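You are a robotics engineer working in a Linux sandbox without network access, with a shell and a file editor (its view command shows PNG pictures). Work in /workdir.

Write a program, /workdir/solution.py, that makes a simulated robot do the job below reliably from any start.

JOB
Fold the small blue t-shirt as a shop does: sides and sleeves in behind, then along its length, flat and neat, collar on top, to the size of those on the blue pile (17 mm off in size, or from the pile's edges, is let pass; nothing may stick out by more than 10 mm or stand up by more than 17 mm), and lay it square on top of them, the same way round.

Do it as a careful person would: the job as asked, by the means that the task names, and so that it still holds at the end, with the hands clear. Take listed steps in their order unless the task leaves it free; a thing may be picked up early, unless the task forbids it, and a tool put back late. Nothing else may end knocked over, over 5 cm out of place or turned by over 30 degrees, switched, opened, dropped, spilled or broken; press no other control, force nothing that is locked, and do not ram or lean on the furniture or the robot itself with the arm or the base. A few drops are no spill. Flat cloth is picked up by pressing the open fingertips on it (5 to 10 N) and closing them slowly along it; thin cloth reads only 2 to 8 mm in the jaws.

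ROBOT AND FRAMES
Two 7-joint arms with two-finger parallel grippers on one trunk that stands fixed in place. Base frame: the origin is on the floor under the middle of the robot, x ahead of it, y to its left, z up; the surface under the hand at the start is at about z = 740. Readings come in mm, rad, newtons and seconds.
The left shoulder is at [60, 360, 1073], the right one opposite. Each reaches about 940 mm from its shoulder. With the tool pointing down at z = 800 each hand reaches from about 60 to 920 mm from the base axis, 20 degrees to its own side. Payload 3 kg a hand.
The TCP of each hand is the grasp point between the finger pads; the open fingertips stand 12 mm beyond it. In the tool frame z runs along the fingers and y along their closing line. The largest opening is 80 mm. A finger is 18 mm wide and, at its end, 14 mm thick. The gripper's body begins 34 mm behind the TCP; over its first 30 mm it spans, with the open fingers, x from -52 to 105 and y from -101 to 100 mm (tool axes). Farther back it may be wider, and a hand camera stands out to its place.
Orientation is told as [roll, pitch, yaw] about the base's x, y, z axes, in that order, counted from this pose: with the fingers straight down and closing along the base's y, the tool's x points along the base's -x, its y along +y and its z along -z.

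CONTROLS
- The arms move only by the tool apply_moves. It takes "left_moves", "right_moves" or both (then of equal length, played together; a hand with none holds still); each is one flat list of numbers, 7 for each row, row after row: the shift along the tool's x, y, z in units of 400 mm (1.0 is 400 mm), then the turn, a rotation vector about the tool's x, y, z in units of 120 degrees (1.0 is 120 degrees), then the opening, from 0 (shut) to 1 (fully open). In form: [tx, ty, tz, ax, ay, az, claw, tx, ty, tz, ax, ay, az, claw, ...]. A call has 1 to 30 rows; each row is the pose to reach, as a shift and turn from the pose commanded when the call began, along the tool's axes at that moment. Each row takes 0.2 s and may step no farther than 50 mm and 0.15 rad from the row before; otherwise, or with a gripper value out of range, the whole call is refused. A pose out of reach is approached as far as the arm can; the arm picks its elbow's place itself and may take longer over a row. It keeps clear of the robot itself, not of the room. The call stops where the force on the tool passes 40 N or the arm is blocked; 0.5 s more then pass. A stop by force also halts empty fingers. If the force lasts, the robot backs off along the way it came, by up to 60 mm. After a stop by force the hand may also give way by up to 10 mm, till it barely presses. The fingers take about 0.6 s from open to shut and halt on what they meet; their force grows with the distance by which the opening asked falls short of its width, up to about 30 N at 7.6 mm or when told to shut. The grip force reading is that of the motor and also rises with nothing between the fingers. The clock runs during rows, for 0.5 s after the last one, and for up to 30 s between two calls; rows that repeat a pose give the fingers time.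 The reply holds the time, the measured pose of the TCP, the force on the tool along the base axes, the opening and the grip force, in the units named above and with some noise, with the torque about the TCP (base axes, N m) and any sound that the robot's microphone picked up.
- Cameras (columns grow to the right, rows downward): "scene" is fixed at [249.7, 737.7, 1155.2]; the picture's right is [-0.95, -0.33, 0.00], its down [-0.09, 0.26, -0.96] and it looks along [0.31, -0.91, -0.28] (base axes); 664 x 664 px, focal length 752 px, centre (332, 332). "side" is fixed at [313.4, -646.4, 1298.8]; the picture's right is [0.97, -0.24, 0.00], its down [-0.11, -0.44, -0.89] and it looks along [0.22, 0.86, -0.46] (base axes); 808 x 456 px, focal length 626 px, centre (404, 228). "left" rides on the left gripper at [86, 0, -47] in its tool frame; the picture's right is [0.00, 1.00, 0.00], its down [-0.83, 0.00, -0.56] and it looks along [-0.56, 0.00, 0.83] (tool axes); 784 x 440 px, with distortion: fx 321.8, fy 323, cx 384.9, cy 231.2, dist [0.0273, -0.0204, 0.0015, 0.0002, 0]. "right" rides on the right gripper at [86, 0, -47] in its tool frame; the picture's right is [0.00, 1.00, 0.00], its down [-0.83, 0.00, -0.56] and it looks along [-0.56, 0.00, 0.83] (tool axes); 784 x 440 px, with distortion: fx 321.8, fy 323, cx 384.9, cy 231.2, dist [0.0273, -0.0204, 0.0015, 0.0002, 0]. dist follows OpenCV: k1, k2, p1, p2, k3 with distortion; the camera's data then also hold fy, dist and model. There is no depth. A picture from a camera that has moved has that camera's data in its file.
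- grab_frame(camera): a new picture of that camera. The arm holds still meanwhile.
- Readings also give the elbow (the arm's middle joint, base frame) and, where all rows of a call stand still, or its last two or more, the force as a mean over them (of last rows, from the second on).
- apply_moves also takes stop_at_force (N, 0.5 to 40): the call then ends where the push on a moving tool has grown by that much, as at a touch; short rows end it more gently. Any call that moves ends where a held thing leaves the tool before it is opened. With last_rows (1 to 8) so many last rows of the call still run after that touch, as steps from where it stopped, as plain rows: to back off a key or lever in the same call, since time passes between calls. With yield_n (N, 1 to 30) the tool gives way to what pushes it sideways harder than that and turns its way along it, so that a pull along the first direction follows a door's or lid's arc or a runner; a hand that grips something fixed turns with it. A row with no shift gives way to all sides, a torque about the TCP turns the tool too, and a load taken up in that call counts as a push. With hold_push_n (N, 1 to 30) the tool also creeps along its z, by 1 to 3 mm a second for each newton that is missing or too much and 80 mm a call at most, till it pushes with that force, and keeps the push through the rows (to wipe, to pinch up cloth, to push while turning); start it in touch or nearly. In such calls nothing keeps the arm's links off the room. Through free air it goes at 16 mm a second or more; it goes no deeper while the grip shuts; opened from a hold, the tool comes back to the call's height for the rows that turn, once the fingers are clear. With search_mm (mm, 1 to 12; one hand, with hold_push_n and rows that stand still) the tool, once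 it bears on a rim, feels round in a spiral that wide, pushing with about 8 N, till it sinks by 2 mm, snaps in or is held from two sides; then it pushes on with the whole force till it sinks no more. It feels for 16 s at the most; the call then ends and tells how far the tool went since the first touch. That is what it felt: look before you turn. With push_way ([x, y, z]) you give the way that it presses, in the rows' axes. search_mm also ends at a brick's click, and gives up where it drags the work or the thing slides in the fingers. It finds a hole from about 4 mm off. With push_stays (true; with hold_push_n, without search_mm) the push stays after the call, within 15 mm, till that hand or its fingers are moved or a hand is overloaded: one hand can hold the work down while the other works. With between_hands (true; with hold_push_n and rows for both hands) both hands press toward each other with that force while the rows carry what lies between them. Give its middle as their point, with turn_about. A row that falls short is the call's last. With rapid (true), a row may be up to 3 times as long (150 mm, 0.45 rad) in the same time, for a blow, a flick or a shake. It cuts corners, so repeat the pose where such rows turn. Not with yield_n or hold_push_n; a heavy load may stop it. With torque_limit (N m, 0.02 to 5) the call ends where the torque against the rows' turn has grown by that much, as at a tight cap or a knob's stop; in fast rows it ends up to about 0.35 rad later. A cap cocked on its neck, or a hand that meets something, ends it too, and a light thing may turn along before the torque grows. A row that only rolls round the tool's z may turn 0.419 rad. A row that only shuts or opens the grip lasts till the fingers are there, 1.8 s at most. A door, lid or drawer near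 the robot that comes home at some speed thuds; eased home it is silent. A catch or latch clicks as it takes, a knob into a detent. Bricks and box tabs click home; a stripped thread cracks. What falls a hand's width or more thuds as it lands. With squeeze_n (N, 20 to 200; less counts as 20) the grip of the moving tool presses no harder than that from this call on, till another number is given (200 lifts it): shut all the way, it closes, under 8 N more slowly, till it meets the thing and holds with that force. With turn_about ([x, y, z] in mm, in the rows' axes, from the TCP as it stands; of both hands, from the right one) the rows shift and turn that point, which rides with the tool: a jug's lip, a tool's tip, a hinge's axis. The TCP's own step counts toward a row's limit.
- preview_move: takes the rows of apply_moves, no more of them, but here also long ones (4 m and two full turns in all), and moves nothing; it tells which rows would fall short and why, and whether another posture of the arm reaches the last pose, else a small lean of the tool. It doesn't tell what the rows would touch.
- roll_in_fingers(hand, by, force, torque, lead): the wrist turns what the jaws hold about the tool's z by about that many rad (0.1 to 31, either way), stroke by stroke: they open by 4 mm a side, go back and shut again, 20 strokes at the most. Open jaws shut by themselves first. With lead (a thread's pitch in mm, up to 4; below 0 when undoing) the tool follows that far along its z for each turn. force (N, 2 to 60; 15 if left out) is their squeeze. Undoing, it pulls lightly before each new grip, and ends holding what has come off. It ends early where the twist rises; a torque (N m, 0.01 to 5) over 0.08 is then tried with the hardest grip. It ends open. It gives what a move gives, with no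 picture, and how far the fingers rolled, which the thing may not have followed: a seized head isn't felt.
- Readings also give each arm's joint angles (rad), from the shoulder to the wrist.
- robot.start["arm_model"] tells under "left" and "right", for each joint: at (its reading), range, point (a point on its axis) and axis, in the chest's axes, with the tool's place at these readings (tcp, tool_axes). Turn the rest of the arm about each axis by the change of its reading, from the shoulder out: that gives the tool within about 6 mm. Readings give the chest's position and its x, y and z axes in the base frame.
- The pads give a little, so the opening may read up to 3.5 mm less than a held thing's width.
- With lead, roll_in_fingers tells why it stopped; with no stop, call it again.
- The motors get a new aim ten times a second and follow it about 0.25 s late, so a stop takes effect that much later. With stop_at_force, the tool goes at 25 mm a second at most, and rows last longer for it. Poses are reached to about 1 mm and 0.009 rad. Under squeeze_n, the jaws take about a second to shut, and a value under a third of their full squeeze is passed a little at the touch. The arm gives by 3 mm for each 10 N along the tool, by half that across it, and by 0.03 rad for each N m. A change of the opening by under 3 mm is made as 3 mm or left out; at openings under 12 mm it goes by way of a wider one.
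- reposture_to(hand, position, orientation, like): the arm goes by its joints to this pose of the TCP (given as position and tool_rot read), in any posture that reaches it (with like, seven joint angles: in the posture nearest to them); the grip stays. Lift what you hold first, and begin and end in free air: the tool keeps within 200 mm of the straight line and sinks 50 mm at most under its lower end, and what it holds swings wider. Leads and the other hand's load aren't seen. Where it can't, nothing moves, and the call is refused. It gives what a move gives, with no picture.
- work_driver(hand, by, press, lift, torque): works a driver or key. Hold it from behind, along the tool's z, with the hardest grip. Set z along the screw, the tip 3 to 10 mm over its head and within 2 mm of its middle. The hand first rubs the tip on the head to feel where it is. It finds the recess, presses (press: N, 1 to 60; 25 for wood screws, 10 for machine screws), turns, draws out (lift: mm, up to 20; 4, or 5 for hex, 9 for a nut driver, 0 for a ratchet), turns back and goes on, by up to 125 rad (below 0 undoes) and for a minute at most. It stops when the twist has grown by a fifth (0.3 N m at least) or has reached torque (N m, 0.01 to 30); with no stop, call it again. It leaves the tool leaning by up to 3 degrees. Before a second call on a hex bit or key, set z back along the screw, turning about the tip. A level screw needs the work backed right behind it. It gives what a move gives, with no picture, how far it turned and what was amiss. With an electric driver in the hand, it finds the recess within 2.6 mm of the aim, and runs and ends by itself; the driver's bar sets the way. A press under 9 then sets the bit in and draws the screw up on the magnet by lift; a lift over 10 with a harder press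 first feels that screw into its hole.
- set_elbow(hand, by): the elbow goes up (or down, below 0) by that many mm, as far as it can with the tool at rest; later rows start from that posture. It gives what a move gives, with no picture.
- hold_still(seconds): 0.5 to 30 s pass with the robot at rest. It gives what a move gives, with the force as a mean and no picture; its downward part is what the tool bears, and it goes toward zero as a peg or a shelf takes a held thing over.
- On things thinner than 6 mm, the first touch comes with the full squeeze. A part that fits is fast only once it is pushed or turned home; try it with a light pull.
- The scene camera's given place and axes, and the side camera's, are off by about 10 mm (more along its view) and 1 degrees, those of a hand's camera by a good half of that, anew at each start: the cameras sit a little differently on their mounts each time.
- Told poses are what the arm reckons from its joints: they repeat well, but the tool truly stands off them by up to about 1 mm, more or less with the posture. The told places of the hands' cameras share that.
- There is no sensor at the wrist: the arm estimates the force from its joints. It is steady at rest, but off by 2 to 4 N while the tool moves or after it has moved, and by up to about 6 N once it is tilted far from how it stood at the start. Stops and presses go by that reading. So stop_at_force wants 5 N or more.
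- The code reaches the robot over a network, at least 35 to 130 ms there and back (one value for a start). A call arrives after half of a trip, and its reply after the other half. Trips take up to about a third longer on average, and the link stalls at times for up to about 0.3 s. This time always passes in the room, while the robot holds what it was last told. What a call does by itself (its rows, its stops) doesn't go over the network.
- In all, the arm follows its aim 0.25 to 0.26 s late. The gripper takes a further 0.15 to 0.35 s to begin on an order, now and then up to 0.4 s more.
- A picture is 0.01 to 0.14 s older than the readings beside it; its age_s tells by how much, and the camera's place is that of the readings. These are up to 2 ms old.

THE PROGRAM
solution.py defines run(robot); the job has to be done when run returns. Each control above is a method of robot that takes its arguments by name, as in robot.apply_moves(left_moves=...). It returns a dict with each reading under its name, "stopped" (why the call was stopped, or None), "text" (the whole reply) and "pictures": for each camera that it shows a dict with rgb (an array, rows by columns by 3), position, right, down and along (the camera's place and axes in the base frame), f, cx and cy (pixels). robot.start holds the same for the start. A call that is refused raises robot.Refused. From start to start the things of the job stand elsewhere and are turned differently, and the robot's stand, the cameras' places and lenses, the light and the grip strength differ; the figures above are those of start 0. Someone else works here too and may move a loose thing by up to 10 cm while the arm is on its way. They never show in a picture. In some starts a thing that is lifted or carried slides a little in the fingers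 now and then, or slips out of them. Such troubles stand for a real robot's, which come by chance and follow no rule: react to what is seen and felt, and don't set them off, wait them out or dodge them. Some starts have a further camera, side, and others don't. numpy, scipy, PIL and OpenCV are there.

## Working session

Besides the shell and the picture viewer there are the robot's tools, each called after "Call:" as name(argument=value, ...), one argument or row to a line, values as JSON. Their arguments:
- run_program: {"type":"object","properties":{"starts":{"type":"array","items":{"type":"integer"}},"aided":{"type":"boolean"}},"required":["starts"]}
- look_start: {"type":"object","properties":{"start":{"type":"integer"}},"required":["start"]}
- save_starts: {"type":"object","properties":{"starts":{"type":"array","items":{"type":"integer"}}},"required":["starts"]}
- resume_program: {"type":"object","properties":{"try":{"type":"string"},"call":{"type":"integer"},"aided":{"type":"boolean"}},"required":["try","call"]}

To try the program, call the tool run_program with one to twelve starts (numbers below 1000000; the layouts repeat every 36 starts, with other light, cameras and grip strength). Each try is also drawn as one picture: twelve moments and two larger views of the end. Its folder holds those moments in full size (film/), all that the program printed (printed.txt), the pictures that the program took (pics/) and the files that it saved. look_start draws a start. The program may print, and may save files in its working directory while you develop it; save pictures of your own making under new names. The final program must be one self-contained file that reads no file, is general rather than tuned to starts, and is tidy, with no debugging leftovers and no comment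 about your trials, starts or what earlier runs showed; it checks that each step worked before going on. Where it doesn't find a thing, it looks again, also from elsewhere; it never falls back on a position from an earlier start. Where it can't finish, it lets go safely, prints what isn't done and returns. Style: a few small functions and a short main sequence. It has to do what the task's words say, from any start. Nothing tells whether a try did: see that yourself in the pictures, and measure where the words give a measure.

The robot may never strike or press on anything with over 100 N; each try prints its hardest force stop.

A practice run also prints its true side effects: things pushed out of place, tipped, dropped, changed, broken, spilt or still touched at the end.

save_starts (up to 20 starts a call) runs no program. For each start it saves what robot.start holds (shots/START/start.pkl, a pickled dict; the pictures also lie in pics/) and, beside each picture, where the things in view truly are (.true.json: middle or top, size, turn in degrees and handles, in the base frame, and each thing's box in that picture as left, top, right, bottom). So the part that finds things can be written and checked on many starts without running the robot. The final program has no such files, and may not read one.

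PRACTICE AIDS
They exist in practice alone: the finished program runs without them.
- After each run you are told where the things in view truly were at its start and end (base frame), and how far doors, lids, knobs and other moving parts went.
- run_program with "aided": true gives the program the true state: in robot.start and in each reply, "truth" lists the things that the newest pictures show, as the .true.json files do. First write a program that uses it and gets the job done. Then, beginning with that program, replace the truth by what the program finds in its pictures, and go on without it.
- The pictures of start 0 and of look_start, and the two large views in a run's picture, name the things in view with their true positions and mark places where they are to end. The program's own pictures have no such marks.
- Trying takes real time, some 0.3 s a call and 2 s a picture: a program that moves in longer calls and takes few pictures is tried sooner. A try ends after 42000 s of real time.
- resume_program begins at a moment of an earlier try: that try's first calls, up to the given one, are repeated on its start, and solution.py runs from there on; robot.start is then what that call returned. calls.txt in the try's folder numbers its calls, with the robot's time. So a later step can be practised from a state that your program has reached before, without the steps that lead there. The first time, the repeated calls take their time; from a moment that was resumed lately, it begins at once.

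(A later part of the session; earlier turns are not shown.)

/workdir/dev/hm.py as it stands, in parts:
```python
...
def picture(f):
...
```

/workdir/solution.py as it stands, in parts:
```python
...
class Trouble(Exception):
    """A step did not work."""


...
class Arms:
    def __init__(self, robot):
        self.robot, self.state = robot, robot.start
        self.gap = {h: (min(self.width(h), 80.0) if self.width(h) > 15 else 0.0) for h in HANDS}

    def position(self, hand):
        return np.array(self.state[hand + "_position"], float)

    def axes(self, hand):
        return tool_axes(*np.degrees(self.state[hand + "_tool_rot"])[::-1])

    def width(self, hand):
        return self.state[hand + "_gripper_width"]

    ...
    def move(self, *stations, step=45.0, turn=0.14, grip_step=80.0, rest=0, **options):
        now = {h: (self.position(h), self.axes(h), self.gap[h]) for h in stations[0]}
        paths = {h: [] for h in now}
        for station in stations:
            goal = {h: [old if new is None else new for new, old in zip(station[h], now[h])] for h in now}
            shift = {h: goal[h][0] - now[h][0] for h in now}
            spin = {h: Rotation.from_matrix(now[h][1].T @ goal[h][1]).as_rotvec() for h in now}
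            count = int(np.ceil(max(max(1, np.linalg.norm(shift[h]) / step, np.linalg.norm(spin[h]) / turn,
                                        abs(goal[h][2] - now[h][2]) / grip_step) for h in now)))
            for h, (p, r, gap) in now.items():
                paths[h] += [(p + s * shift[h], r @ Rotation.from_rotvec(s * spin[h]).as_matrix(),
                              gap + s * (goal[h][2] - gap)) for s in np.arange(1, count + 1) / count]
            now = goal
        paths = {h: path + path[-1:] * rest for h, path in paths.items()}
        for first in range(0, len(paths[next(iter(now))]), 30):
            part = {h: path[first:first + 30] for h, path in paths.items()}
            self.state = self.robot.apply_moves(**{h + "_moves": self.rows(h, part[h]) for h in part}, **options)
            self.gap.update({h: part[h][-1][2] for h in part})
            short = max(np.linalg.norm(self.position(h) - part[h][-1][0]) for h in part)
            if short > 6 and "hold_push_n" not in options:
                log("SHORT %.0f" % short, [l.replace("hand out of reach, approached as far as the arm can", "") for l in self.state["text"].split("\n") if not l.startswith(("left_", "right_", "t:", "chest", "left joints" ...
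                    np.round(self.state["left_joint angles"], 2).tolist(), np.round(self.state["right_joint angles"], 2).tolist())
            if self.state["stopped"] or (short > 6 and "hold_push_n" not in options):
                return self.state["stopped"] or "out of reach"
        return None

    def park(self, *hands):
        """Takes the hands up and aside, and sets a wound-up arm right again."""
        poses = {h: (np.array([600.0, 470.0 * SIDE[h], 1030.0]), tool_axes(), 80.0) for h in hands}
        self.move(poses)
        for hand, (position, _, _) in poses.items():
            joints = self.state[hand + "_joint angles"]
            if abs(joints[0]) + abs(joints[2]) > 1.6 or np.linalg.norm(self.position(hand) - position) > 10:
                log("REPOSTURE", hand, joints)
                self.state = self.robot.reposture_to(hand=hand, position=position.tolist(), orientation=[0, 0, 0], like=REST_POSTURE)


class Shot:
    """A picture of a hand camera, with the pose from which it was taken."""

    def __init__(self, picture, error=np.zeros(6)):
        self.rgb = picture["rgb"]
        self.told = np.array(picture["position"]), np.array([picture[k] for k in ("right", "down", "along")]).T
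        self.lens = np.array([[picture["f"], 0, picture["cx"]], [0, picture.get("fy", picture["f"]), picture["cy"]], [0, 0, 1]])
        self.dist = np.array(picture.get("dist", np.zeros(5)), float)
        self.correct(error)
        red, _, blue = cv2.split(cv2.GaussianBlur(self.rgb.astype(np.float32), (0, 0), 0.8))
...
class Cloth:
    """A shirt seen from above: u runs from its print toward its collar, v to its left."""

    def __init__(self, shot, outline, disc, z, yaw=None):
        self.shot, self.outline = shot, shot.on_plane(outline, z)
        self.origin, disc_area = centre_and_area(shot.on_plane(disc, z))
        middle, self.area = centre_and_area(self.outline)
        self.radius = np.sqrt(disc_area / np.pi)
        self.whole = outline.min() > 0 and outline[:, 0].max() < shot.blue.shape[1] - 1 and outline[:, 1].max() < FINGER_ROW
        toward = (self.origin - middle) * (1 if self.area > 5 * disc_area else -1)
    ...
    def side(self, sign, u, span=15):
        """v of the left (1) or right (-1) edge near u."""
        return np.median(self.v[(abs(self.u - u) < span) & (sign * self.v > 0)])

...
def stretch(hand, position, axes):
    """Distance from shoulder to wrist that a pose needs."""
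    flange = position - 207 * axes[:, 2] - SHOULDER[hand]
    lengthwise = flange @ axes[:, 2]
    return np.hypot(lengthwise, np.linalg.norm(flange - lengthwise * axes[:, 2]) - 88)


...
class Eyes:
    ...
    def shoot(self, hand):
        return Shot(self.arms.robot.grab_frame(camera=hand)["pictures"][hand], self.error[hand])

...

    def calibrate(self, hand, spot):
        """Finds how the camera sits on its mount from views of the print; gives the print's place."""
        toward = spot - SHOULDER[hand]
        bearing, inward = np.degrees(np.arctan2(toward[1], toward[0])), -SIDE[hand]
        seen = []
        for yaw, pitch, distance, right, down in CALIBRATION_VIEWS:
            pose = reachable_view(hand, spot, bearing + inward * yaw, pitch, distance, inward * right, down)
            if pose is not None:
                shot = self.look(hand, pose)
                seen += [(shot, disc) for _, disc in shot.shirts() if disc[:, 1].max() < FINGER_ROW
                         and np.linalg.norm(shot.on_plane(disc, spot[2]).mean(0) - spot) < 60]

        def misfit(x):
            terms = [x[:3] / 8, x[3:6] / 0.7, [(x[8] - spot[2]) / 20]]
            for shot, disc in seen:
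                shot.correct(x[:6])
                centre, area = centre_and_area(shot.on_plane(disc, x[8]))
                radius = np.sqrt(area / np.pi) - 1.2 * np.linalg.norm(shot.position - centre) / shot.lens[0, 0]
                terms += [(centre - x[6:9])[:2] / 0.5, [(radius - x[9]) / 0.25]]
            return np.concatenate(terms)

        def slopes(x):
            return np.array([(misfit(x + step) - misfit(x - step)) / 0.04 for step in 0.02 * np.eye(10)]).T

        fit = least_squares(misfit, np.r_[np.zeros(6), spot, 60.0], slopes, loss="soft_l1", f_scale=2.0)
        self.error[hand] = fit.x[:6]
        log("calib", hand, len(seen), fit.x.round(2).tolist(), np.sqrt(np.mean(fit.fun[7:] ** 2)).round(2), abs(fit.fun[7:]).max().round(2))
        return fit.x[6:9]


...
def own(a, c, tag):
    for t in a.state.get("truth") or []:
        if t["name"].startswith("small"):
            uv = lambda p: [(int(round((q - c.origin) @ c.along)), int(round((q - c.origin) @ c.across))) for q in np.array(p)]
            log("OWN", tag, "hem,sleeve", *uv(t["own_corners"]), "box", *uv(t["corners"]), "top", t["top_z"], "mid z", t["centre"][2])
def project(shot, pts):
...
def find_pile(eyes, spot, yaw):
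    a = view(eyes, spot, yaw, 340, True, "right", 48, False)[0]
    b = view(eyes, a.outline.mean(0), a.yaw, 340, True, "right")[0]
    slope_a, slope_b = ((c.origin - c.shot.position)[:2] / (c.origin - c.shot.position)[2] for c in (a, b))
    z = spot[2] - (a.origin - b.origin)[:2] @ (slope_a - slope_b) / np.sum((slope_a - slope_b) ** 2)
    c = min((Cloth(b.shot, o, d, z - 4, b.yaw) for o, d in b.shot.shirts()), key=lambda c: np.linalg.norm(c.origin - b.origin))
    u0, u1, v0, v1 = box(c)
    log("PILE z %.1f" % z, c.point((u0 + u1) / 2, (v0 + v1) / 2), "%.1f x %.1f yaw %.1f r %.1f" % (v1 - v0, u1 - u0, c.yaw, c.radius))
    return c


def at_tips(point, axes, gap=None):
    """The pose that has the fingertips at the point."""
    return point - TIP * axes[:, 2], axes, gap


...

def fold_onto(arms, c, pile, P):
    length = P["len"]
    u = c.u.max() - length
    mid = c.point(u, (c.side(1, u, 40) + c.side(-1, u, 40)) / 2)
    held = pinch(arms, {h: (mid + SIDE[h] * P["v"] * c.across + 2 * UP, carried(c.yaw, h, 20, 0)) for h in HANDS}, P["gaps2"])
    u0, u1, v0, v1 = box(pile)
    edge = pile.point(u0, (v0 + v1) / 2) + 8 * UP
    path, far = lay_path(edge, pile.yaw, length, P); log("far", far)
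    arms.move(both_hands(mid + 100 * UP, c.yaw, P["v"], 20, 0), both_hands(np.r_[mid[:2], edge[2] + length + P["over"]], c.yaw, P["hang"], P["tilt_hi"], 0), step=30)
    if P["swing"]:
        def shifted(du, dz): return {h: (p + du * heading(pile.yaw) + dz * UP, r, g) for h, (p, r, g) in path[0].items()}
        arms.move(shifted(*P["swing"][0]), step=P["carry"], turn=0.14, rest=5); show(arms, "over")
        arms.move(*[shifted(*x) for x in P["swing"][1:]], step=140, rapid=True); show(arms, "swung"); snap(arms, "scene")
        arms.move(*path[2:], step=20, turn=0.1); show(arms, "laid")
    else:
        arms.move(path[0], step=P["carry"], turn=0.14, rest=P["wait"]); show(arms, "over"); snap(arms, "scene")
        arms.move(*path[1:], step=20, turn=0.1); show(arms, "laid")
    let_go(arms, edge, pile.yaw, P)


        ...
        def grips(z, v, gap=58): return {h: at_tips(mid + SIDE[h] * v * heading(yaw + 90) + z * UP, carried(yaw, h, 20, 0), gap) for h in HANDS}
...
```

```bash
mkdir -p /workdir/dev/f; cd /workdir/dev/f; cat > a.py <<'EOF'
"""Folds the flat blue t-shirt as a shop does and lays it on the blue pile.

Each fold is pinched up on its line by both hands, so that the part beyond the line hangs down and
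is laid in behind. The fold along the length is laid straight on the pile and patted flat there.
Lengths are in mm and angles in degrees.
"""
import copy

import cv2
import numpy as np
from scipy import ndimage
from scipy.optimize import least_squares
from scipy.spatial.transform import Rotation

HANDS = ("left", "right")
SIDE = {"left": 1, "right": -1}
UP = np.array([0.0, 0.0, 1.0])
TABLE = 740.0

# The robot
TOOL_DOWN = np.diag([-1.0, 1.0, -1.0])
TIP = 12.0
SHOULDER = {hand: np.array([60.0, 360.0 * SIDE[hand], 1073.0]) for hand in HANDS}
NEAREST, FARTHEST = 215.0, 708.0  # from shoulder to wrist
REST_POSTURE = [0.0, 0.1, 0.0, 2.05, 0.0, 0.95, 0.0]
ELBOW_OUT_POSTURE = [-0.55, 0.58, 1.05, 2.2, -0.3, 0.6, -1.2]

# The hand cameras
CAMERA_AT = np.array([86.0, 0.0, -47.0])
CAMERA_AXES = np.array([[0, 1, 0], [-0.828, 0, -0.561], [-0.561, 0, 0.828]]).T
FINGER_ROW = 305  # the fingers hide the picture from this row on
SEARCH_SPOTS = [(525, -110), (500, -400), (520, 250), (400, -100)]
CALIBRATION_VIEWS = [  # yaw, pitch, distance, bearing in the picture (right, down)
    (-30, 22, 430, 0, -0.2), (-30, 22, 320, 0.7, -0.2), (-70, 22, 300, -0.6, -0.2),
    (-70, 34, 230, 0, -0.2), (0, -5, 240, 0, -0.1), (0, 30, 210, 0, -0.25),
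    (70, 10, 260, 0.4, -0.15), (70, 24, 380, 0, -0.2)]
MAP_PITCH, MAP_REACH, MAP_SEARCH = 3.0, 115, 38  # mm a cell; cells

# The cloth
SIDE_GAPS = [48, 45, 42, 38, 32, 22, 0]  # openings through which a pinch closes
LENGTH_GAPS = [58, 55, 51, 46, 38, 26, 0]
EMPTY = 2.0  # shut fingers that read less hold nothing
GRIP_SPREAD = 45.0  # each hand holds the length fold this far from its middle
FOLDED_THICKNESS = 20.0


class Trouble(Exception):
    """A step did not work."""


# ---------------------------------------------------------------- poses and reach

def other(hand):
    return "left" if hand == "right" else "right"


def heading(yaw):
    return np.array([np.cos(np.radians(yaw)), np.sin(np.radians(yaw)), 0.0])


def tool_axes(yaw=0.0, pitch=0.0, roll=0.0):
    return Rotation.from_euler("xyz", [roll, pitch, yaw], degrees=True).as_matrix() @ TOOL_DOWN


def crosswise(hand, yaw, tilt, roll=0.0):
    """Axes of a hand that closes along the heading, tilted inward and rolled to point ahead."""
    rolled = Rotation.from_rotvec(-roll * heading(yaw + 90), degrees=True).as_matrix()
    return rolled @ tool_axes(yaw - SIDE[hand] * 90, -tilt)


def at_tips(point, axes, gap=None):
    """The pose that has the fingertips at the point."""
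    return point - TIP * axes[:, 2], axes, gap


def shifted(poses, shift, gap=None):
    return {hand: (pose[0] + shift, pose[1], gap) for hand, pose in poses.items()}


def stretch(hand, pose):
    """Distance from shoulder to wrist that a pose needs."""
    position, axes = pose[:2]
    flange = position - 207 * axes[:, 2] - SHOULDER[hand]
    lengthwise = flange @ axes[:, 2]
    return np.hypot(lengthwise, np.linalg.norm(flange - lengthwise * axes[:, 2]) - 88)


def viewpoint(hand, target, yaw, pitch, distance, right=0.0, down=-0.2):
    """A pose in reach from which the camera has the target at that distance and bearing."""
    for change in sorted(range(-32, 20, 4), key=abs):
        axes = tool_axes(yaw, pitch + change)
        ray = axes @ CAMERA_AXES @ np.array([right, down, 1.0])
        pose = target - distance * ray / np.linalg.norm(ray) - axes @ CAMERA_AT, axes, 80.0
        if NEAREST + 60 < stretch(hand, pose) < FARTHEST - 20:
            return pose
    return None


class Arms:
    """Moves the hands through stations; a station gives (position, axes, gap) for each hand."""

    def __init__(self, robot):
        self.robot, self.state = robot, robot.start
        self.gap = {hand: self.width(hand) for hand in HANDS}
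        self.picked_at = None

    def pose(self, hand):
        position = np.array(self.state[hand + "_position"], float)
        return position, tool_axes(*np.degrees(self.state[hand + "_tool_rot"])[::-1]), self.gap[hand]

    def poses(self):
        return {hand: self.pose(hand) for hand in HANDS}

    def width(self, hand):
        return self.state[hand + "_gripper_width"]

    def call(self, control, **arguments):
        try:
            self.state = getattr(self.robot, control)(**arguments)
        except self.robot.Refused as refusal:
            raise Trouble(f"a move was refused ({refusal})") from refusal

    def rows(self, hand, path):
        start, frame, _ = self.pose(hand)
        return [float(value) for position, axes, gap in path for value in (
            *(frame.T @ (position - start) / 400),
            *(Rotation.from_matrix(frame.T @ axes).as_rotvec(degrees=True) / 120),
            np.clip(gap / 80, 0, 1))]

    def paths(self, stations, step, turn):
        """Splits the way through the stations into rows; None keeps a part of a pose as it is."""
        paths = {hand: [self.pose(hand)] for hand in stations[0]}
        for station in stations:
            legs = []
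            for hand, path in paths.items():
                start = path[-1]
                goal = [old if new is None else new for new, old in zip(station[hand], start)]
                spin = Rotation.from_matrix(start[1].T @ goal[1]).as_rotvec()
                legs.append((path, start, goal[0] - start[0], spin, goal[2] - start[2]))
            count = int(np.ceil(max(max(1, np.linalg.norm(shift) / step, np.linalg.norm(spin) / turn)
                                    for _, _, shift, spin, _ in legs)))
            for path, (position, axes, gap), shift, spin, opening in legs:
                path += [(position + s * shift, axes @ Rotation.from_rotvec(s * spin).as_matrix(),
                          gap + s * opening) for s in np.arange(1, count + 1) / count]
        return {hand: path[1:] for hand, path in paths.items()}

    def move(self, *stations, step=45.0, turn=0.14, rest=0, **options):
        paths = {hand: path + path[-1:] * rest for hand, path in self.paths(stations, step, turn).items()}
        for first in range(0, max(map(len, paths.values())), 30):
            part = {hand: path[first:first + 30] for hand, path in paths.items()}
            self.call("apply_moves", **{hand + "_moves": self.rows(hand, part[hand]) for hand in part}, **options)
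            self.gap.update({hand: part[hand][-1][2] for hand in part})
            if self.state["stopped"]:
                raise Trouble(f"a move was stopped ({self.state['stopped']})")
            if max(np.linalg.norm(self.pose(hand)[0] - part[hand][-1][0]) for hand in part) > 20:
                raise Trouble("a hand did not get where it was sent")

    def carry(self, *stations, **options):
        """Moves with the cloth in both hands and checks that it still is."""
        self.move(*stations, **options)
        if min(map(self.width, HANDS)) < EMPTY:
            raise Trouble("the cloth slipped out of the fingers")

    def reposture(self, hand, pose, like):
        orientation = Rotation.from_matrix(pose[1] @ TOOL_DOWN).as_euler("xyz")
        self.call("reposture_to", hand=hand, position=pose[0].tolist(), orientation=orientation.tolist(), like=like)

    def park(self, *hands):
        """Takes the hands up and aside, and sets a wound-up arm right again."""
        aside = {hand: (np.array([600.0, 470.0 * SIDE[hand], 1030.0]), tool_axes(), 80.0) for hand in hands}
        arrived = succeeds(self.move, aside)
        for hand in hands:
            joints = self.state[hand + "_joint angles"]
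            if not arrived or abs(joints[0]) + abs(joints[2]) > 1.6:
                self.reposture(hand, aside[hand], REST_POSTURE)

    def withdraw(self):
        """Puts back what the hands hold, lets go and gets clear."""
        if self.picked_at:
            succeeds(self.move, shifted(self.picked_at, 50 * UP), shifted(self.picked_at, 6 * UP), step=25)
            succeeds(self.move, dict.fromkeys(HANDS, (None, None, 30.0)), rest=2)
            self.picked_at = None
        low = {hand: pose for hand, pose in self.poses().items() if pose[0][2] < TABLE + 200}
        if low:
            succeeds(self.move, shifted(low, 130 * UP), step=25)
        succeeds(self.park, *HANDS)


def succeeds(action, *arguments, **options):
    try:
        action(*arguments, **options)
    except Trouble:
        return False
    return True


# ---------------------------------------------------------------- seeing

def contours(mask):
    return cv2.findContours(mask.astype(np.uint8), cv2.RETR_EXTERNAL, cv2.CHAIN_APPROX_NONE)[0]


def centre_and_area(points):
    mean = points.mean(0)
    moments = cv2.moments((points - mean)[:, :2].astype(np.float32))
    return mean + np.array([moments["m10"], moments["m01"], 0]) / moments["m00"], moments["m00"]


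class Shot:
    """A picture of a hand camera, with the pose from which it was taken."""

    def __init__(self, picture, mount_error):
        self.told = np.array(picture["position"]), np.array([picture[k] for k in ("right", "down", "along")]).T
        self.lens = np.array([[picture["f"], 0, picture["cx"]],
                              [0, picture.get("fy", picture["f"]), picture["cy"]], [0, 0, 1]])
        self.distortion = np.array(picture.get("dist", np.zeros(5)), float)
        self.correct(mount_error)
        red, _, blue = cv2.split(cv2.GaussianBlur(picture["rgb"].astype(np.float32), (0, 0), 0.8))
        self.blue = (blue - red) / (blue + red + 20) > 0.16

    def correct(self, mount_error):
        position, axes = self.told
        self.position = position + axes @ mount_error[:3]
        self.axes = axes @ Rotation.from_rotvec(mount_error[3:], degrees=True).as_matrix()

    def inside(self, pixels):
        return ((pixels > 0) & (pixels < (self.blue.shape[1] - 1, FINGER_ROW))).all(axis=1)

    def on_plane(self, pixels, z):
        flat = cv2.undistortPoints(pixels.astype(float)[:, None], self.lens, self.distortion)[:, 0]
        rays = np.c_[flat, np.ones(len(flat))] @ self.axes.T
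        return self.position + rays * ((z - self.position[2]) / np.minimum(rays[:, 2], -1e-3))[:, None]

    def blue_at(self, points):
        """1 at the points that are seen blue, -1 at those seen otherwise, 0 at those not seen well."""
        rays = points - self.position
        local = rays @ self.axes
        seen = np.flatnonzero((np.hypot(*rays[:, :2].T) < -1.6 * rays[:, 2])
                              & (np.hypot(*local[:, :2].T) < 1.5 * local[:, 2]))
        result = np.zeros(len(points), np.float32)
        if len(seen):
            pixels = cv2.projectPoints(local[seen], np.zeros(3), np.zeros(3), self.lens, self.distortion)[0][:, 0]
            columns, rows = np.round(pixels[self.inside(pixels)]).astype(int).T
            result[seen[self.inside(pixels)]] = 2 * self.blue[rows, columns] - 1
        return result

    def shirts(self):
        """Outline of each blue patch that holds a pale print, and of that print, in pixels."""
        solid = np.zeros(self.blue.shape, np.uint8)
        cv2.drawContours(solid, contours(self.blue), -1, 1, cv2.FILLED)
        cores, count = ndimage.label(ndimage.distance_transform_edt(solid) > 9)
        nearest = ndimage.distance_transform_edt(cores == 0, return_distances=False, return_indices=True)
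        owner = cores[tuple(nearest)]
        found = []
        for index in range(1, count + 1):
            line = max(contours(self.blue & (owner == index)), key=cv2.contourArea)
            patch = cv2.fillPoly(np.zeros_like(solid), [line], 1)
            hull = cv2.fillPoly(np.zeros_like(solid), [cv2.convexHull(line)], 1)
            pale = ndimage.binary_opening(hull & ~self.blue, iterations=3)
            depth = ndimage.distance_transform_edt(pale)
            if depth.max() > 15:
                parts = ndimage.label(pale)[0]
                disc = parts == parts.flat[depth.argmax()]
                found.append((contours(patch | disc)[0][:, 0], contours(ndimage.binary_dilation(disc))[0][:, 0]))
        return found


class Shirt:
    """A shirt seen from above: u runs from its print toward its collar, v to its left."""

    def __init__(self, shot, outline, disc, z, yaw=None):
        self.eye, self.whole = shot.position, shot.inside(outline).all()
        outline, disc = shot.on_plane(outline, z), shot.on_plane(disc, z)
        self.origin, disc_area = centre_and_area(disc)
        middle, area = centre_and_area(outline)
        self.folded = area < 5 * disc_area
        toward = middle - self.origin if self.folded else self.origin - middle
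        self.yaw = np.degrees(np.arctan2(toward[1], toward[0])) if yaw is None else yaw
        chords = np.roll(outline, len(outline) // 25, axis=0) - outline
        slopes = np.degrees(np.arctan2(chords[:, 1], chords[:, 0]))
        for window in (45 if yaw is None else 15, 12, 5, 3):
            off = (slopes - self.yaw + 45) % 90 - 45
            self.yaw += np.median(off[abs(off) <= max(window, abs(off).min())])
        self.outline, self.disc = self.own(outline), self.own(disc)
        self.u, self.v = self.outline.T

    def own(self, points):
        return (points - self.origin) @ np.array([heading(self.yaw), heading(self.yaw + 90)]).T

    def point(self, u, v):
        return self.origin + u * heading(self.yaw) + v * heading(self.yaw + 90)

    def middle(self):
        return self.point(*(self.outline.min(0) + self.outline.max(0)) / 2)

    def side(self, sign, u, span=15):
        """v of the left (1) or right (-1) edge near u."""
        return edge(self.v[(abs(self.u - u) < span) & (sign * self.v > 0)])

    def end(self, sign, v, span=10):
        """u of the collar (1) or the lower (-1) edge near v."""
        return edge(self.u[(abs(self.v - v) < span) & (sign * self.u > 0)])

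    def box(self):
        """Middle, length and width of a shirt whose sides are folded in."""
        low, high = self.end(-1, 0, 50), self.u.max()
        places = (low + high) / 2 + np.arange(-60, 61, 30)
        left, right = (np.mean([self.side(sign, u) for u in places]) for sign in (1, -1))
        return self.point((low + high) / 2, (left + right) / 2), high - low, left - right

    def pattern(self, turn):
        """A map of the edges of the shirt and its print: above 0 on their blue side, below on the other."""
        rotation = np.array([heading(self.yaw + turn), heading(self.yaw + turn + 90)])[:, :2]
        lines = [np.round(line @ rotation / MAP_PITCH + MAP_REACH).astype(np.int32) for line in (self.outline, self.disc)]
        shape = cv2.fillPoly(np.zeros((2 * MAP_REACH + 1,) * 2, np.float32), lines, 1)
        return cv2.GaussianBlur(shape, (0, 0), 1) - cv2.GaussianBlur(shape, (0, 0), 4)


def edge(values):
    if not len(values):
        raise Trouble("an edge of a shirt is not where it should be")
    return np.median(values)


class Eyes:
    """Finds the shirts with the hand cameras."""

    def __init__(self, arms):
        self.arms = arms
        self.mount_error = {hand: np.zeros(6) for hand in HANDS}

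    def shoot(self, hand):
        return Shot(self.arms.robot.grab_frame(camera=hand)["pictures"][hand], self.mount_error[hand])

    def look(self, hand, pose):
        """The picture from that pose, or from as near to it as the hand gets."""
        if pose is not None:
            succeeds(self.arms.move, {hand: pose}, rest=2)
        return self.shoot(hand)

    def view(self, folded, spot, yaw, distance, sideways=False, pitch=18):
        """The folded or the spread shirt that is seen nearest to the spot, from above it; None if none is."""
        hand = "left" if spot[1] > 20 else "right"
        self.arms.park(other(hand))
        facing = (yaw or 0) - 90 * SIDE[hand] * sideways
        shot = self.look(hand, viewpoint(hand, spot, facing, pitch, distance, 0, -0.22))
        seen = [Shirt(shot, outline, disc, spot[2], yaw) for outline, disc in shot.shirts()]
        return min((shirt for shirt in seen if shirt.folded == folded), default=None,
                   key=lambda shirt: np.linalg.norm(shirt.middle() - spot))

    def search(self, folded, z):
        for x, y in SEARCH_SPOTS:
            shirt = self.view(folded, np.array([x, y, z]), None, 650)
            if shirt:
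                return shirt
        raise Trouble(f"the {'pile' if folded else 'spread shirt'} is not to be seen")

    def see(self, shirt, distance, sideways=False, pitch=18):
        """The same shirt, seen anew and whole."""
        for farther in (1.0, 1.1, 1.25):
            found = self.view(shirt.folded, shirt.middle(), shirt.yaw, farther * distance, sideways, pitch)
            if found and found.whole:
                return found
            shirt = found or self.search(shirt.folded, shirt.origin[2])
        raise Trouble("a shirt is not to be seen whole")

    def follow(self, shirt):
        """The shirt itself if the hands, where they are, see it in its place; else a copy at its new place."""
        steps = MAP_PITCH * np.arange(-MAP_REACH - MAP_SEARCH, MAP_REACH + MAP_SEARCH + 1)
        points = shirt.origin + np.stack(np.meshgrid(steps, steps, [0.0]), axis=-1).reshape(-1, 3)
        seen = sum(self.shoot(hand).blue_at(points) for hand in HANDS).reshape(len(steps), -1)
        turns = np.arange(-24, 25, 2)
        scores = np.array([cv2.matchTemplate(seen, shirt.pattern(turn), cv2.TM_CCORR) for turn in turns])
        near = slice(MAP_SEARCH - 3, MAP_SEARCH + 4)
        if scores[abs(turns) <= 2, near, near].max() >= 0.75 * scores.max():
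            return shirt
        turn, row, column = np.unravel_index(scores.argmax(), scores.shape)
        moved = copy.copy(shirt)
        moved.origin = shirt.origin + MAP_PITCH * np.array([column - MAP_SEARCH, row - MAP_SEARCH, 0])
        moved.yaw = shirt.yaw + turns[turn]
        return moved

    def calibrate(self, hand, spot):
        """Finds how a camera sits on its mount from views of the print at the spot; gives the print's place."""
        self.arms.park(other(hand))
        toward, inward = spot - SHOULDER[hand], -SIDE[hand]
        bearing = np.degrees(np.arctan2(toward[1], toward[0]))
        seen = []
        for yaw, pitch, distance, right, down in CALIBRATION_VIEWS:
            pose = viewpoint(hand, spot, bearing + inward * yaw, pitch, distance, inward * right, down)
            if pose is not None:
                shot = self.look(hand, pose)
                seen += [(shot, disc) for _, disc in shot.shirts() if shot.inside(disc).all()
                         and np.linalg.norm(shot.on_plane(disc, spot[2]).mean(0) - spot) < 120]

        def misfit(x):
            mount_error, place, print_radius = x[:6], x[6:9], x[9]
            terms = [mount_error[:3] / 8, mount_error[3:] / 0.7, [(place[2] - spot[2]) / 20]]
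            for shot, disc in seen:
                shot.correct(mount_error)
                centre, area = centre_and_area(shot.on_plane(disc, place[2]))
                blur = 1.2 * np.linalg.norm(shot.position - centre) / shot.lens[0, 0]
                terms += [(centre - place)[:2] / 0.5, [(np.sqrt(area / np.pi) - blur - print_radius) / 0.25]]
            return np.concatenate(terms)

        def slopes(x):
            return np.array([(misfit(x + step) - misfit(x - step)) / 0.04 for step in 0.02 * np.eye(10)]).T

        if len(seen) < 5:
            raise Trouble("the shirt's print is not seen often enough to set the cameras by it")
        fit = least_squares(misfit, np.r_[np.zeros(6), spot, 60.0], slopes, loss="soft_l1", f_scale=2.0)
        if abs(fit.fun[7:]).max() > 5:
            raise Trouble("the views of the shirt's print do not agree")
        self.mount_error[hand] = fit.x[:6]
        return fit.x[6:9]


EOF
cat > b.py <<'EOF'
# ---------------------------------------------------------------- the steps

def find_shirt(eyes):
    """Finds the spread shirt and sets both cameras by its print."""
    spot = eyes.search(False, TABLE + 4).origin
    for hand in ("right", "left"):
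        spot = eyes.calibrate(hand, spot)
    return eyes.search(False, spot[2])


def find_pile(eyes):
    """Finds the top shirt of the pile; two views of its print give its height."""
    slanted = eyes.see(eyes.search(True, TABLE + 38), 340, sideways=True, pitch=48)
    upright = eyes.see(slanted, 340, sideways=True)
    first, second = ((pile.origin - pile.eye) / (pile.origin - pile.eye)[2] for pile in (slanted, upright))
    rise = (upright.origin - slanted.origin) @ (first - second) / np.sum((first - second) ** 2)
    if not TABLE < upright.origin[2] + rise < TABLE + 100:
        raise Trouble("the two views of the pile do not agree")
    upright.origin = upright.origin + (rise - 4) * UP
    return eyes.see(upright, 340, sideways=True)


def pinch(eyes, shirt, grips, gaps, drift=np.zeros(3)):
    """Presses the open fingertips on the cloth and closes them along it; gives the hands' poses then."""
    arms = eyes.arms
    touch = {hand: at_tips(point + 9 * abs(axes[2, 0]) * UP, axes) for hand, (point, axes) in grips.items()}
    arms.move(shifted(touch, 130 * UP, gaps[0]), shifted(touch, 70 * UP), rest=1)
    if eyes.follow(shirt) is not shirt:
        raise Trouble("the shirt was moved")
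    arms.move(shifted(touch, 40 * UP), shifted(touch, 3 * UP), step=15)
    arms.move(dict.fromkeys(HANDS, (None, None, None)), rest=6, hold_push_n=7)
    arms.picked_at = arms.poses()
    arms.carry(*[shifted(arms.picked_at, drift * (gaps[0] - gap) / 2, gap) for gap in gaps[1:]], hold_push_n=7)
    return arms.poses()


def side_grips(shirt, sign, line):
    """Where the hands take a side fold: one at the shoulder, leaning as its reach needs, one at the hem."""
    out = sign * heading(shirt.yaw + 90)
    shoulder = shirt.point(shirt.end(1, sign * (line + SIDE_GAPS[0] / 2)) - 14, sign * line)
    hem = shirt.point(shirt.end(-1, sign * line) + 18, sign * (line - 2))

    def need(hand, tilt):
        axes = tool_axes(shirt.yaw, -tilt)
        return max(stretch(hand, at_tips(shoulder + way, axes)) for way in (45 * out, 170 * UP - 155 * out))

    choices = [(hand, tilt) for tilt in (0, 10, 20) for hand in sorted(HANDS, key=lambda hand: need(hand, tilt))]
    hand, tilt = min(choices, key=lambda choice: max(need(*choice), FARTHEST))
    return {hand: (shoulder, tool_axes(shirt.yaw, -tilt)), other(hand): (hem, tool_axes(shirt.yaw))}


def fold_side(eyes, shirt, sign, half_width):
    """Folds the left (1) or the right (-1) side and its sleeve in behind, to that half width."""
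    arms, shirt = eyes.arms, eyes.see(shirt, 600)
    # The side that is folded last lies lowest and spreads, so it is taken farther in and drawn farther out.
    line, drag, drift = (half_width + 3, 5, 0) if sign > 0 else (half_width - 4.5, 15, 1)
    flap = max(sign * shirt.v) - line
    if flap < 120:
        raise Trouble("a side of the shirt lies neither open nor folded")
    out, along = sign * heading(shirt.yaw + 90), heading(shirt.yaw)
    held = pinch(eyes, shirt, side_grips(shirt, sign, line), SIDE_GAPS, -drift * out)
    taut = {hand: (position + 4 * np.sign(shirt.own(position)[0]) * along, axes) for hand, (position, axes, _) in held.items()}

    def at(outward, height, gap=None):
        return shifted(taut, outward * out + height * UP, gap)

    arms.carry(at(-15, 55), at(-0.41 * flap, 0.85 * flap), at(-0.91 * flap, flap), step=30, rest=1)
    arms.carry(at(drag - 10, 14), at(drag, 5), step=25)
    arms.move(at(drag, 5, 30))
    arms.picked_at = None
    arms.move(at(drag + 25, 15), at(drag + 35, 65), step=15)
    arms.move(at(drag + 20, 190))
    shirt = eyes.see(shirt, 600)
    if abs(max(sign * shirt.v) - half_width) > 20:
        raise Trouble("a side of the shirt did not go in behind along its line")
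    return shirt


def holding(middle, yaw, spread, tilt, most_roll=0, gap=None):
    """Poses that hold a fold with its middle at that point; the hands lean as far as their reach needs."""
    def pose(hand, tilt, roll):
        return at_tips(middle + SIDE[hand] * spread * heading(yaw + 90), crosswise(hand, yaw, tilt, roll), gap)

    leans = [(more, 0) for more in range(tilt, 38, 2)] + [(38, roll) for roll in range(0, most_roll + 1, 4)]
    leans += [(more, most_roll) for more in range(40, 51, 2)]
    tilt, roll = min(leans, key=lambda lean: max(stretch("left", pose("left", *lean)), FARTHEST))
    back = max(range(0, -31, -3), key=lambda back: min(stretch("right", pose("right", tilt, back)), NEAREST))
    return {"left": pose("left", tilt, roll), "right": pose("right", tilt, back or roll / 3)}


class Laying:
    """The way by which the hanging halves are let down at the pile's far edge and drawn out to its near edge."""

    def __init__(self, pile, hanging):
        middle, length, _ = pile.box()
        self.yaw, self.hanging = pile.yaw, hanging
        self.edge = middle - length / 2 * heading(pile.yaw) + 8 * UP
        self.far = length + 17
        while self.far > 100 and stretch("left", self.over()["left"]) > FARTHEST + 4:
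            self.far -= 4
        self.lacking = length + 17 - self.far

    def at(self, u, height, spread=GRIP_SPREAD + 2, tilt=20, most_roll=0, gap=None):
        return holding(self.edge + u * heading(self.yaw) + height * UP, self.yaw, spread, tilt, most_roll, gap)

    def over(self):
        return self.at(self.far, self.hanging + 4, GRIP_SPREAD, 28, 64)

    def drawn(self, share, *hold):
        top = self.hanging - 22
        return self.at(self.far + share * (26 - self.far), top + share * (30 - top) - 5 * np.sin(np.pi * share), *hold)

    def lay(self, arms):
        if self.lacking > 25:
            self.swing(arms)
        else:
            arms.carry(self.drawn(0, GRIP_SPREAD, 28, 64), step=20)
        arms.carry(self.drawn(0.25, GRIP_SPREAD, 28, 56), self.drawn(0.5, GRIP_SPREAD, 20, 40),
                   self.drawn(0.9), self.drawn(1), step=20, turn=0.1)

    def swing(self, arms):
        """Swings the hanging ends out to a far edge that the hands do not reach."""
        def at(u, height):
            return shifted(self.over(), u * heading(self.yaw) + height * UP)

        arms.carry(at(-120, 10), step=20, rest=5)
        arms.carry(at(-70, 10), at(-20, 10), at(0, -10), at(0, -45), step=140, rapid=True)

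    def let_go(self, arms):
        arms.move(self.at(26, 24), self.at(26, 24, gap=14), self.at(15, 24, gap=36), rest=1)
        arms.picked_at = None
        arms.move(self.at(0, 38), self.at(-7, 75), step=15)
        arms.move(self.at(106, 180))


def fold_onto(eyes, shirt, pile):
    """Folds the shirt along its length and lays it on the pile; gives the pile as it then stands."""
    arms, pile = eyes.arms, eyes.see(pile, 340, sideways=True)
    shirt = eyes.see(shirt, 380, sideways=True)
    hanging = pile.box()[1] + 7.5
    if shirt.box()[1] < 1.8 * hanging:
        raise Trouble("the shirt does not lie at its full length")
    u = shirt.u.max() - hanging
    middle = shirt.point(u, (shirt.side(1, u, 40) + shirt.side(-1, u, 40)) / 2) + 2 * UP
    arms.park(*HANDS)
    arms.reposture("right", holding(middle + 150 * UP, shirt.yaw, 110, 20)["right"], ELBOW_OUT_POSTURE)
    pinch(eyes, shirt, {hand: (middle + SIDE[hand] * GRIP_SPREAD * heading(shirt.yaw + 90),
                               crosswise(hand, shirt.yaw, 20)) for hand in HANDS}, LENGTH_GAPS)
    top = np.r_[middle[:2], pile.origin[2] + hanging + 12]
    arms.carry(holding(middle + 100 * UP, shirt.yaw, GRIP_SPREAD, 20), holding(top, shirt.yaw, GRIP_SPREAD, 28), step=30)
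    for _ in range(3):
        laying = Laying(pile, hanging)
        arms.carry(laying.over(), step=35, rest=1)
        found = eyes.follow(pile)
        if found is pile:
            laying.lay(arms)
            laying.let_go(arms)
            return pile
        pile = found
    raise Trouble("the pile does not stay in its place")


def fingertips(points, yaw, gap=0.0):
    """Stations of the right fingertips through the points, with the least roll that their reach needs."""
    def miss(roll):
        reach = [stretch("right", at_tips(point, crosswise("right", yaw, 0, roll))) for point in points]
        return max(max(reach) - FARTHEST + 5, NEAREST + 10 - min(reach), 0)

    axes = crosswise("right", yaw, 0, min(sorted(range(-30, 46, 5), key=abs), key=miss))
    return [{"right": at_tips(point + 10 * np.hypot(*axes[:2, 2]) * UP, axes, gap)} for point in points]


def touch_up(arms, stations):
    arms.move(shifted(stations[0], 70 * UP, stations[0]["right"][2]), *stations, shifted(stations[-1], 70 * UP), step=50)


def pat_flat(arms, pile):
    """Pats along the folds and over the middle of the shirt on the pile."""
    middle, length, width = pile.box()
    fold, rim = 17 - length / 2, width / 2 - 18
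    spots = [(fold, v) for v in np.linspace(rim, -rim, 5)] + [(u, -rim) for u in np.linspace(-55, 84, 5)]
    spots += [(45, -30), (5, -30), (-20, 0), (25, 0), (5, 30), (45, 30)] + [(u, rim) for u in np.linspace(84, -55, 5)]
    stations = []
    for u, v in spots:
        point = middle + u * heading(pile.yaw) + v * heading(pile.yaw + 90) + (22 if -30 < u < 70 else 19) * UP
        stations += fingertips([point + height * UP for height in (34, 0, 0, 34)], pile.yaw)
    touch_up(arms, stations)


def outline_on(eyes, pile):
    """The shirt that lies on the pile, with its outline given from the pile's middle, in the pile's axes."""
    raised = copy.copy(pile)
    raised.origin = pile.origin + FOLDED_THICKNESS * UP
    top = eyes.see(raised, 330, sideways=True)
    points = np.array([top.point(u, v) for u, v in top.outline])
    return top, pile.own(points) - pile.own(pile.box()[0])


def push_in(arms, pile, bulges):
    """Pushes the side edges in with the fingertips at the places (u, v) where they bulge."""
    middle, _, width = pile.box()
    stations = []
    for u, v in bulges:
        start, end = abs(v) + 22, width / 2 + 6
        stations += fingertips([middle + u * heading(pile.yaw) + np.sign(v) * out * heading(pile.yaw + 90) + height * UP
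                                for out, height in ((start, 60), (start, 12), (end + 8, 12), (end, 12), (end, 12), (start, 14), (start, 60))],
                               pile.yaw, 20.0)
    touch_up(arms, stations)


def neaten(eyes, pile):
    """Pats the shirt flat, pushes in what bulges and checks how it lies on the pile."""
    _, length, width = pile.box()
    pat_flat(eyes.arms, pile)
    for turn in range(3):
        top, outline = outline_on(eyes, pile)
        bulges = []
        for sign in (1, -1):
            for u in (-75, -25, 25, 70):
                v = max(sign * outline[abs(outline[:, 0] - u) < 28, 1])
                if v > width / 2 + 7:
                    bulges.append((u, sign * v))
        if not bulges or turn == 2:
            break
        push_in(eyes.arms, pile, bulges)
    off = np.r_[outline.max(0), -outline.min(0)] - np.tile([length / 2, width / 2], 2)
    if abs(off).max() > 17 or top.u.max() < -top.u.min():
        raise Trouble(f"the shirt does not lie square on the pile (an edge is {abs(off).max():.0f} mm off)")


def attempt(step, eyes, *arguments, tries=3):
    """Does a step; where it does not work, gets clear and begins it anew."""
    for left in range(tries - 1, -1, -1):
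        try:
            return step(eyes, *arguments)
        except Trouble as trouble:
            print(f"{step.__name__}: {trouble}")
            eyes.arms.withdraw()
            if not left:
                raise


def run(robot):
    eyes = Eyes(Arms(robot))
    try:
        shirt = attempt(find_shirt, eyes)
        pile = attempt(find_pile, eyes)
        width = pile.box()[2] - 4
        shirt = attempt(fold_side, eyes, shirt, 1, width / 2)
        shirt = attempt(fold_side, eyes, shirt, -1, width - shirt.side(1, 20, 90))
        pile = attempt(fold_onto, eyes, shirt, pile)
        attempt(neaten, eyes, pile, tries=2)
        print("Done: the shirt lies folded on the pile.")
    except Trouble as trouble:
        print(f"Not done: the shirt does not lie neatly folded on the pile, as {trouble}.")
    eyes.arms.withdraw()
EOF
cat > hook.py <<'EOF'


# ======== dev hooks
import time, pickle, os, sys
np.set_printoptions(precision=0, suppress=True, linewidth=200)
T0 = time.time()
def log(*a):
    with open("log.txt", "a") as f: builtins_print(*a, file=f)
builtins_print = print
def print(*a): log("PRINT", *a); builtins_print(*a)
def wrap(owner, name, after):
    old = owner[name] if isinstance(owner, dict) else getattr(owner, name)
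    def new(*a, **k):
        r = old(*a, **k); after(r, *a, **k); return r
    new.__name__ = old.__name__
    owner.__setitem__(name, new) if isinstance(owner, dict) else setattr(owner, name, new)
G = globals(); ST = {"n": 0}
def show(a, tag=""):
    s = a.state
    log("%-8s #%d t=%.0f rt=%.0f" % (tag, ST["n"], s["t"], time.time() - T0), *["| %s %s w=%.1f" % (h[0], a.pose(h)[0], a.width(h)) for h in HANDS])
def after_call(r, a, control, **k):
    ST["n"] += 1; ST["arms"] = a
    extra = [l for l in a.state["text"].split("\n") if not l.startswith(("left_", "right_", "t:", "chest", "left joints", "right joints"))]
    if extra: log("NOTE #%d" % ST["n"], control, [e.replace("hand out of reach, approached as far as the arm can", "")[:200] for e in extra])
    if control == "reposture_to": log("REPOSTURE", k["hand"], np.round(a.state[k["hand"] + "_joint angles"], 2).tolist())
    with open("joints.txt", "a") as f: builtins_print(ST["n"], *a.state["left_joint angles"], *a.state["right_joint angles"], file=f)
wrap(Arms, "call", after_call)
def after_shot(r, s, picture, err): ST["n"] += 1; s.rgb = picture["rgb"]; ST["shot"] = s
wrap(Shot, "__init__", after_shot)
def after_see(c, e, *a, **k):
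    ST["eyes"] = e
    us = np.linspace(c.u.min() + 25, c.u.max() - 45, 5)
    try: log("SEE #%d" % ST["n"], "o=%s yaw=%.1f u=[%.0f %.0f] v=[%.0f %.0f]" % (c.origin, c.yaw, c.u.min(), c.u.max(), c.v.min(), c.v.max()), "L", np.array([c.side(1, u) for u in us]), "R", np.array([-c.side(-1, u) for u in us]))
    except Trouble: pass
wrap(Eyes, "see", after_see)
wrap(Eyes, "view", lambda c, e, *a, **k: (c is None or not c.whole) and log("VIEW #%d" % ST["n"], "none" if c is None else "cut", a[1], a[3]))
wrap(Eyes, "calibrate", lambda r, e, h, s: log("calib", h, e.mount_error[h].round(1).tolist(), r.round(1).tolist()))
_match = cv2.matchTemplate; SC = []
def spy(*a): SC.append(_match(*a)); return SC[-1]
cv2.matchTemplate = spy
def after_follow(r, e, c):
    s = np.array(SC); SC.clear(); t, i, j = np.unravel_index(s.argmax(), s.shape); m = len(s) // 2; n = slice(MAP_SEARCH - 3, MAP_SEARCH + 4)
    far = s.copy(); far[:, MAP_SEARCH - 6:MAP_SEARCH + 7, MAP_SEARCH - 6:MAP_SEARCH + 7] = 0
    log("FOLLOW #%d" % ST["n"], "same" if r is c else "MOVED", "best %.0f here %.0f else %.0f at" % (s.max(), s[m - 1:m + 2, n, n].max(), far.max()), 3 * (j - MAP_SEARCH), 3 * (i - MAP_SEARCH), 2 * (t - m))
wrap(Eyes, "follow", after_follow)
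wrap(G, "pinch", lambda r, e, *a: show(e.arms, "pinched"))
wrap(Laying, "lay", lambda r, l, a: show(a, "laid far=%.0f" % l.far))
def after_onto(pile, e, *a):
    ST["pile"] = pile; pickle.dump((pile.__dict__, e.mount_error), open("pile.pkl", "wb")); show(e.arms, "let go")
    m, l, w = pile.box(); log("PILE", m.round(1).tolist(), "%.1f x %.1f yaw %.1f" % (w, l, pile.yaw))
wrap(G, "fold_onto", after_onto)
def onpile(tag):
    pile, a = ST["pile"], ST["eyes"].arms; m = pile.own(pile.box()[0])
    uv = lambda p: ["%d,%d" % tuple(np.round(pile.own(q) - m)) for q in np.array(p)]
    for t in a.state.get("truth") or []:
        if t["name"].startswith("small"): log("ONPILE", tag, "own", *uv(t["own_corners"]), "box", *uv(t["corners"]), "top", t["top_z"] - 782, "mid", t["centre"][2] - 782)
def after_outline(r, e, pile):
    o = r[1]; f = lambda s: " ".join("%.0f" % max(s * o[abs(o[:, 0] - u) < 6, 1], default=0) for u in (-95, -50, -5, 40, 80))
    log("OUTLINE #%d" % ST["n"], "L", f(1), "R", f(-1), "near %.0f far %.0f" % (o[:, 0].min(), o[:, 0].max()), "max %.0f %.0f" % (o[:, 1].max(), -o[:, 1].min())); onpile("")
    s = ST["shot"]; ST["k"] = ST.get("k", 0) + 1
    pickle.dump((pile.box()[0], pile.yaw, [dict(rgb=s.rgb, position=s.position, axes=s.axes, lens=s.lens, dist=s.distortion)]), open("o%d.pkl" % ST["k"], "wb"))
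wrap(G, "outline_on", after_outline)
wrap(G, "pat_flat", lambda r, a, p: show(a, "patted"))
wrap(G, "push_in", lambda r, a, p, b: log("PUSHED #%d" % ST["n"], np.array(b).round().astype(int).tolist()))
def stereo(name):
    e, pile = ST["eyes"], ST["pile"]; spot, yaw = pile.box()[0] + 25 * UP, pile.yaw
    p, r, g = viewpoint("right", spot, yaw + 90, 22, 300, 0, -0.18)
    shots = [e.look("right", (p + du * heading(yaw) + dv * heading(yaw + 90), r, g)) for du, dv in ((-60, 0), (0, 40), (0, 0), (0, -40), (60, 0))]
    pickle.dump((spot, yaw, [dict(rgb=s.rgb, position=s.position, axes=s.axes, lens=s.lens, dist=s.distortion) for s in shots]), open(name + ".pkl", "wb"))
def start_number(): return int(os.getcwd().split("start")[-1])
_run = run
def run(robot):
    log("start", start_number())
    _run(robot)
    if "pile" in ST: stereo("h2"); ST["eyes"].arms.withdraw()
    show(ST["arms"], "end")
EOF
cat > mk.sh <<'EOF'
#!/bin/bash
cd /workdir/dev/f; cat "$@" > ../../solution.py; cd ../..; python3 -B -c "import solution"; rm -f log.txt
EOF
chmod +x mk.sh; ./mk.sh a.py b.py hook.py; wc -l a.py b.py
cd /workdir; cat > /tmp/t.py <<'EOF'
import numpy as np
exec(open('/workdir/dev/f/a.py').read()+open('/workdir/dev/f/b.py').read())
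for m,yaw in (((372,-414),0),((372,-414),-25),((372,-414),25),((385,-330),0),((497,-484),0)):
    m=np.r_[m,774.]; out=[]
    for u,v in ((-92,70),(-92,0),(-92,-70),(-55,-70),(-20,0),(-75,-115),(-75,115),(84,70)):
        p=m+u*heading(yaw)+v*heading(yaw+90)+19*UP
        s=fingertips([p,p+34*UP],yaw)[0]["right"]; out.append(round(float(np.degrees(np.arcsin(s[1][:,2]@heading(yaw))))))
    print(m,yaw,out)
EOF
python3 /tmp/t.py
```

```text
  417 a.py
  256 b.py
  673 total
[ 372. -414.  774.] 0 [-25, -25, -20, -10, -5, -10, -20, 0]
[ 372. -414.  774.] -25 [-15, -25, -25, -20, -5, -25, -5, 0]
[ 372. -414.  774.] 25 [-30, -25, -5, 0, -5, 0, -30, 0]
[ 385. -330.  774.] 0 [-20, -20, -20, -15, -5, -15, -10, 0]
[ 497. -484.  774.] 0 [0, 0, 0, 0, 0, 0, 0, 0]
```

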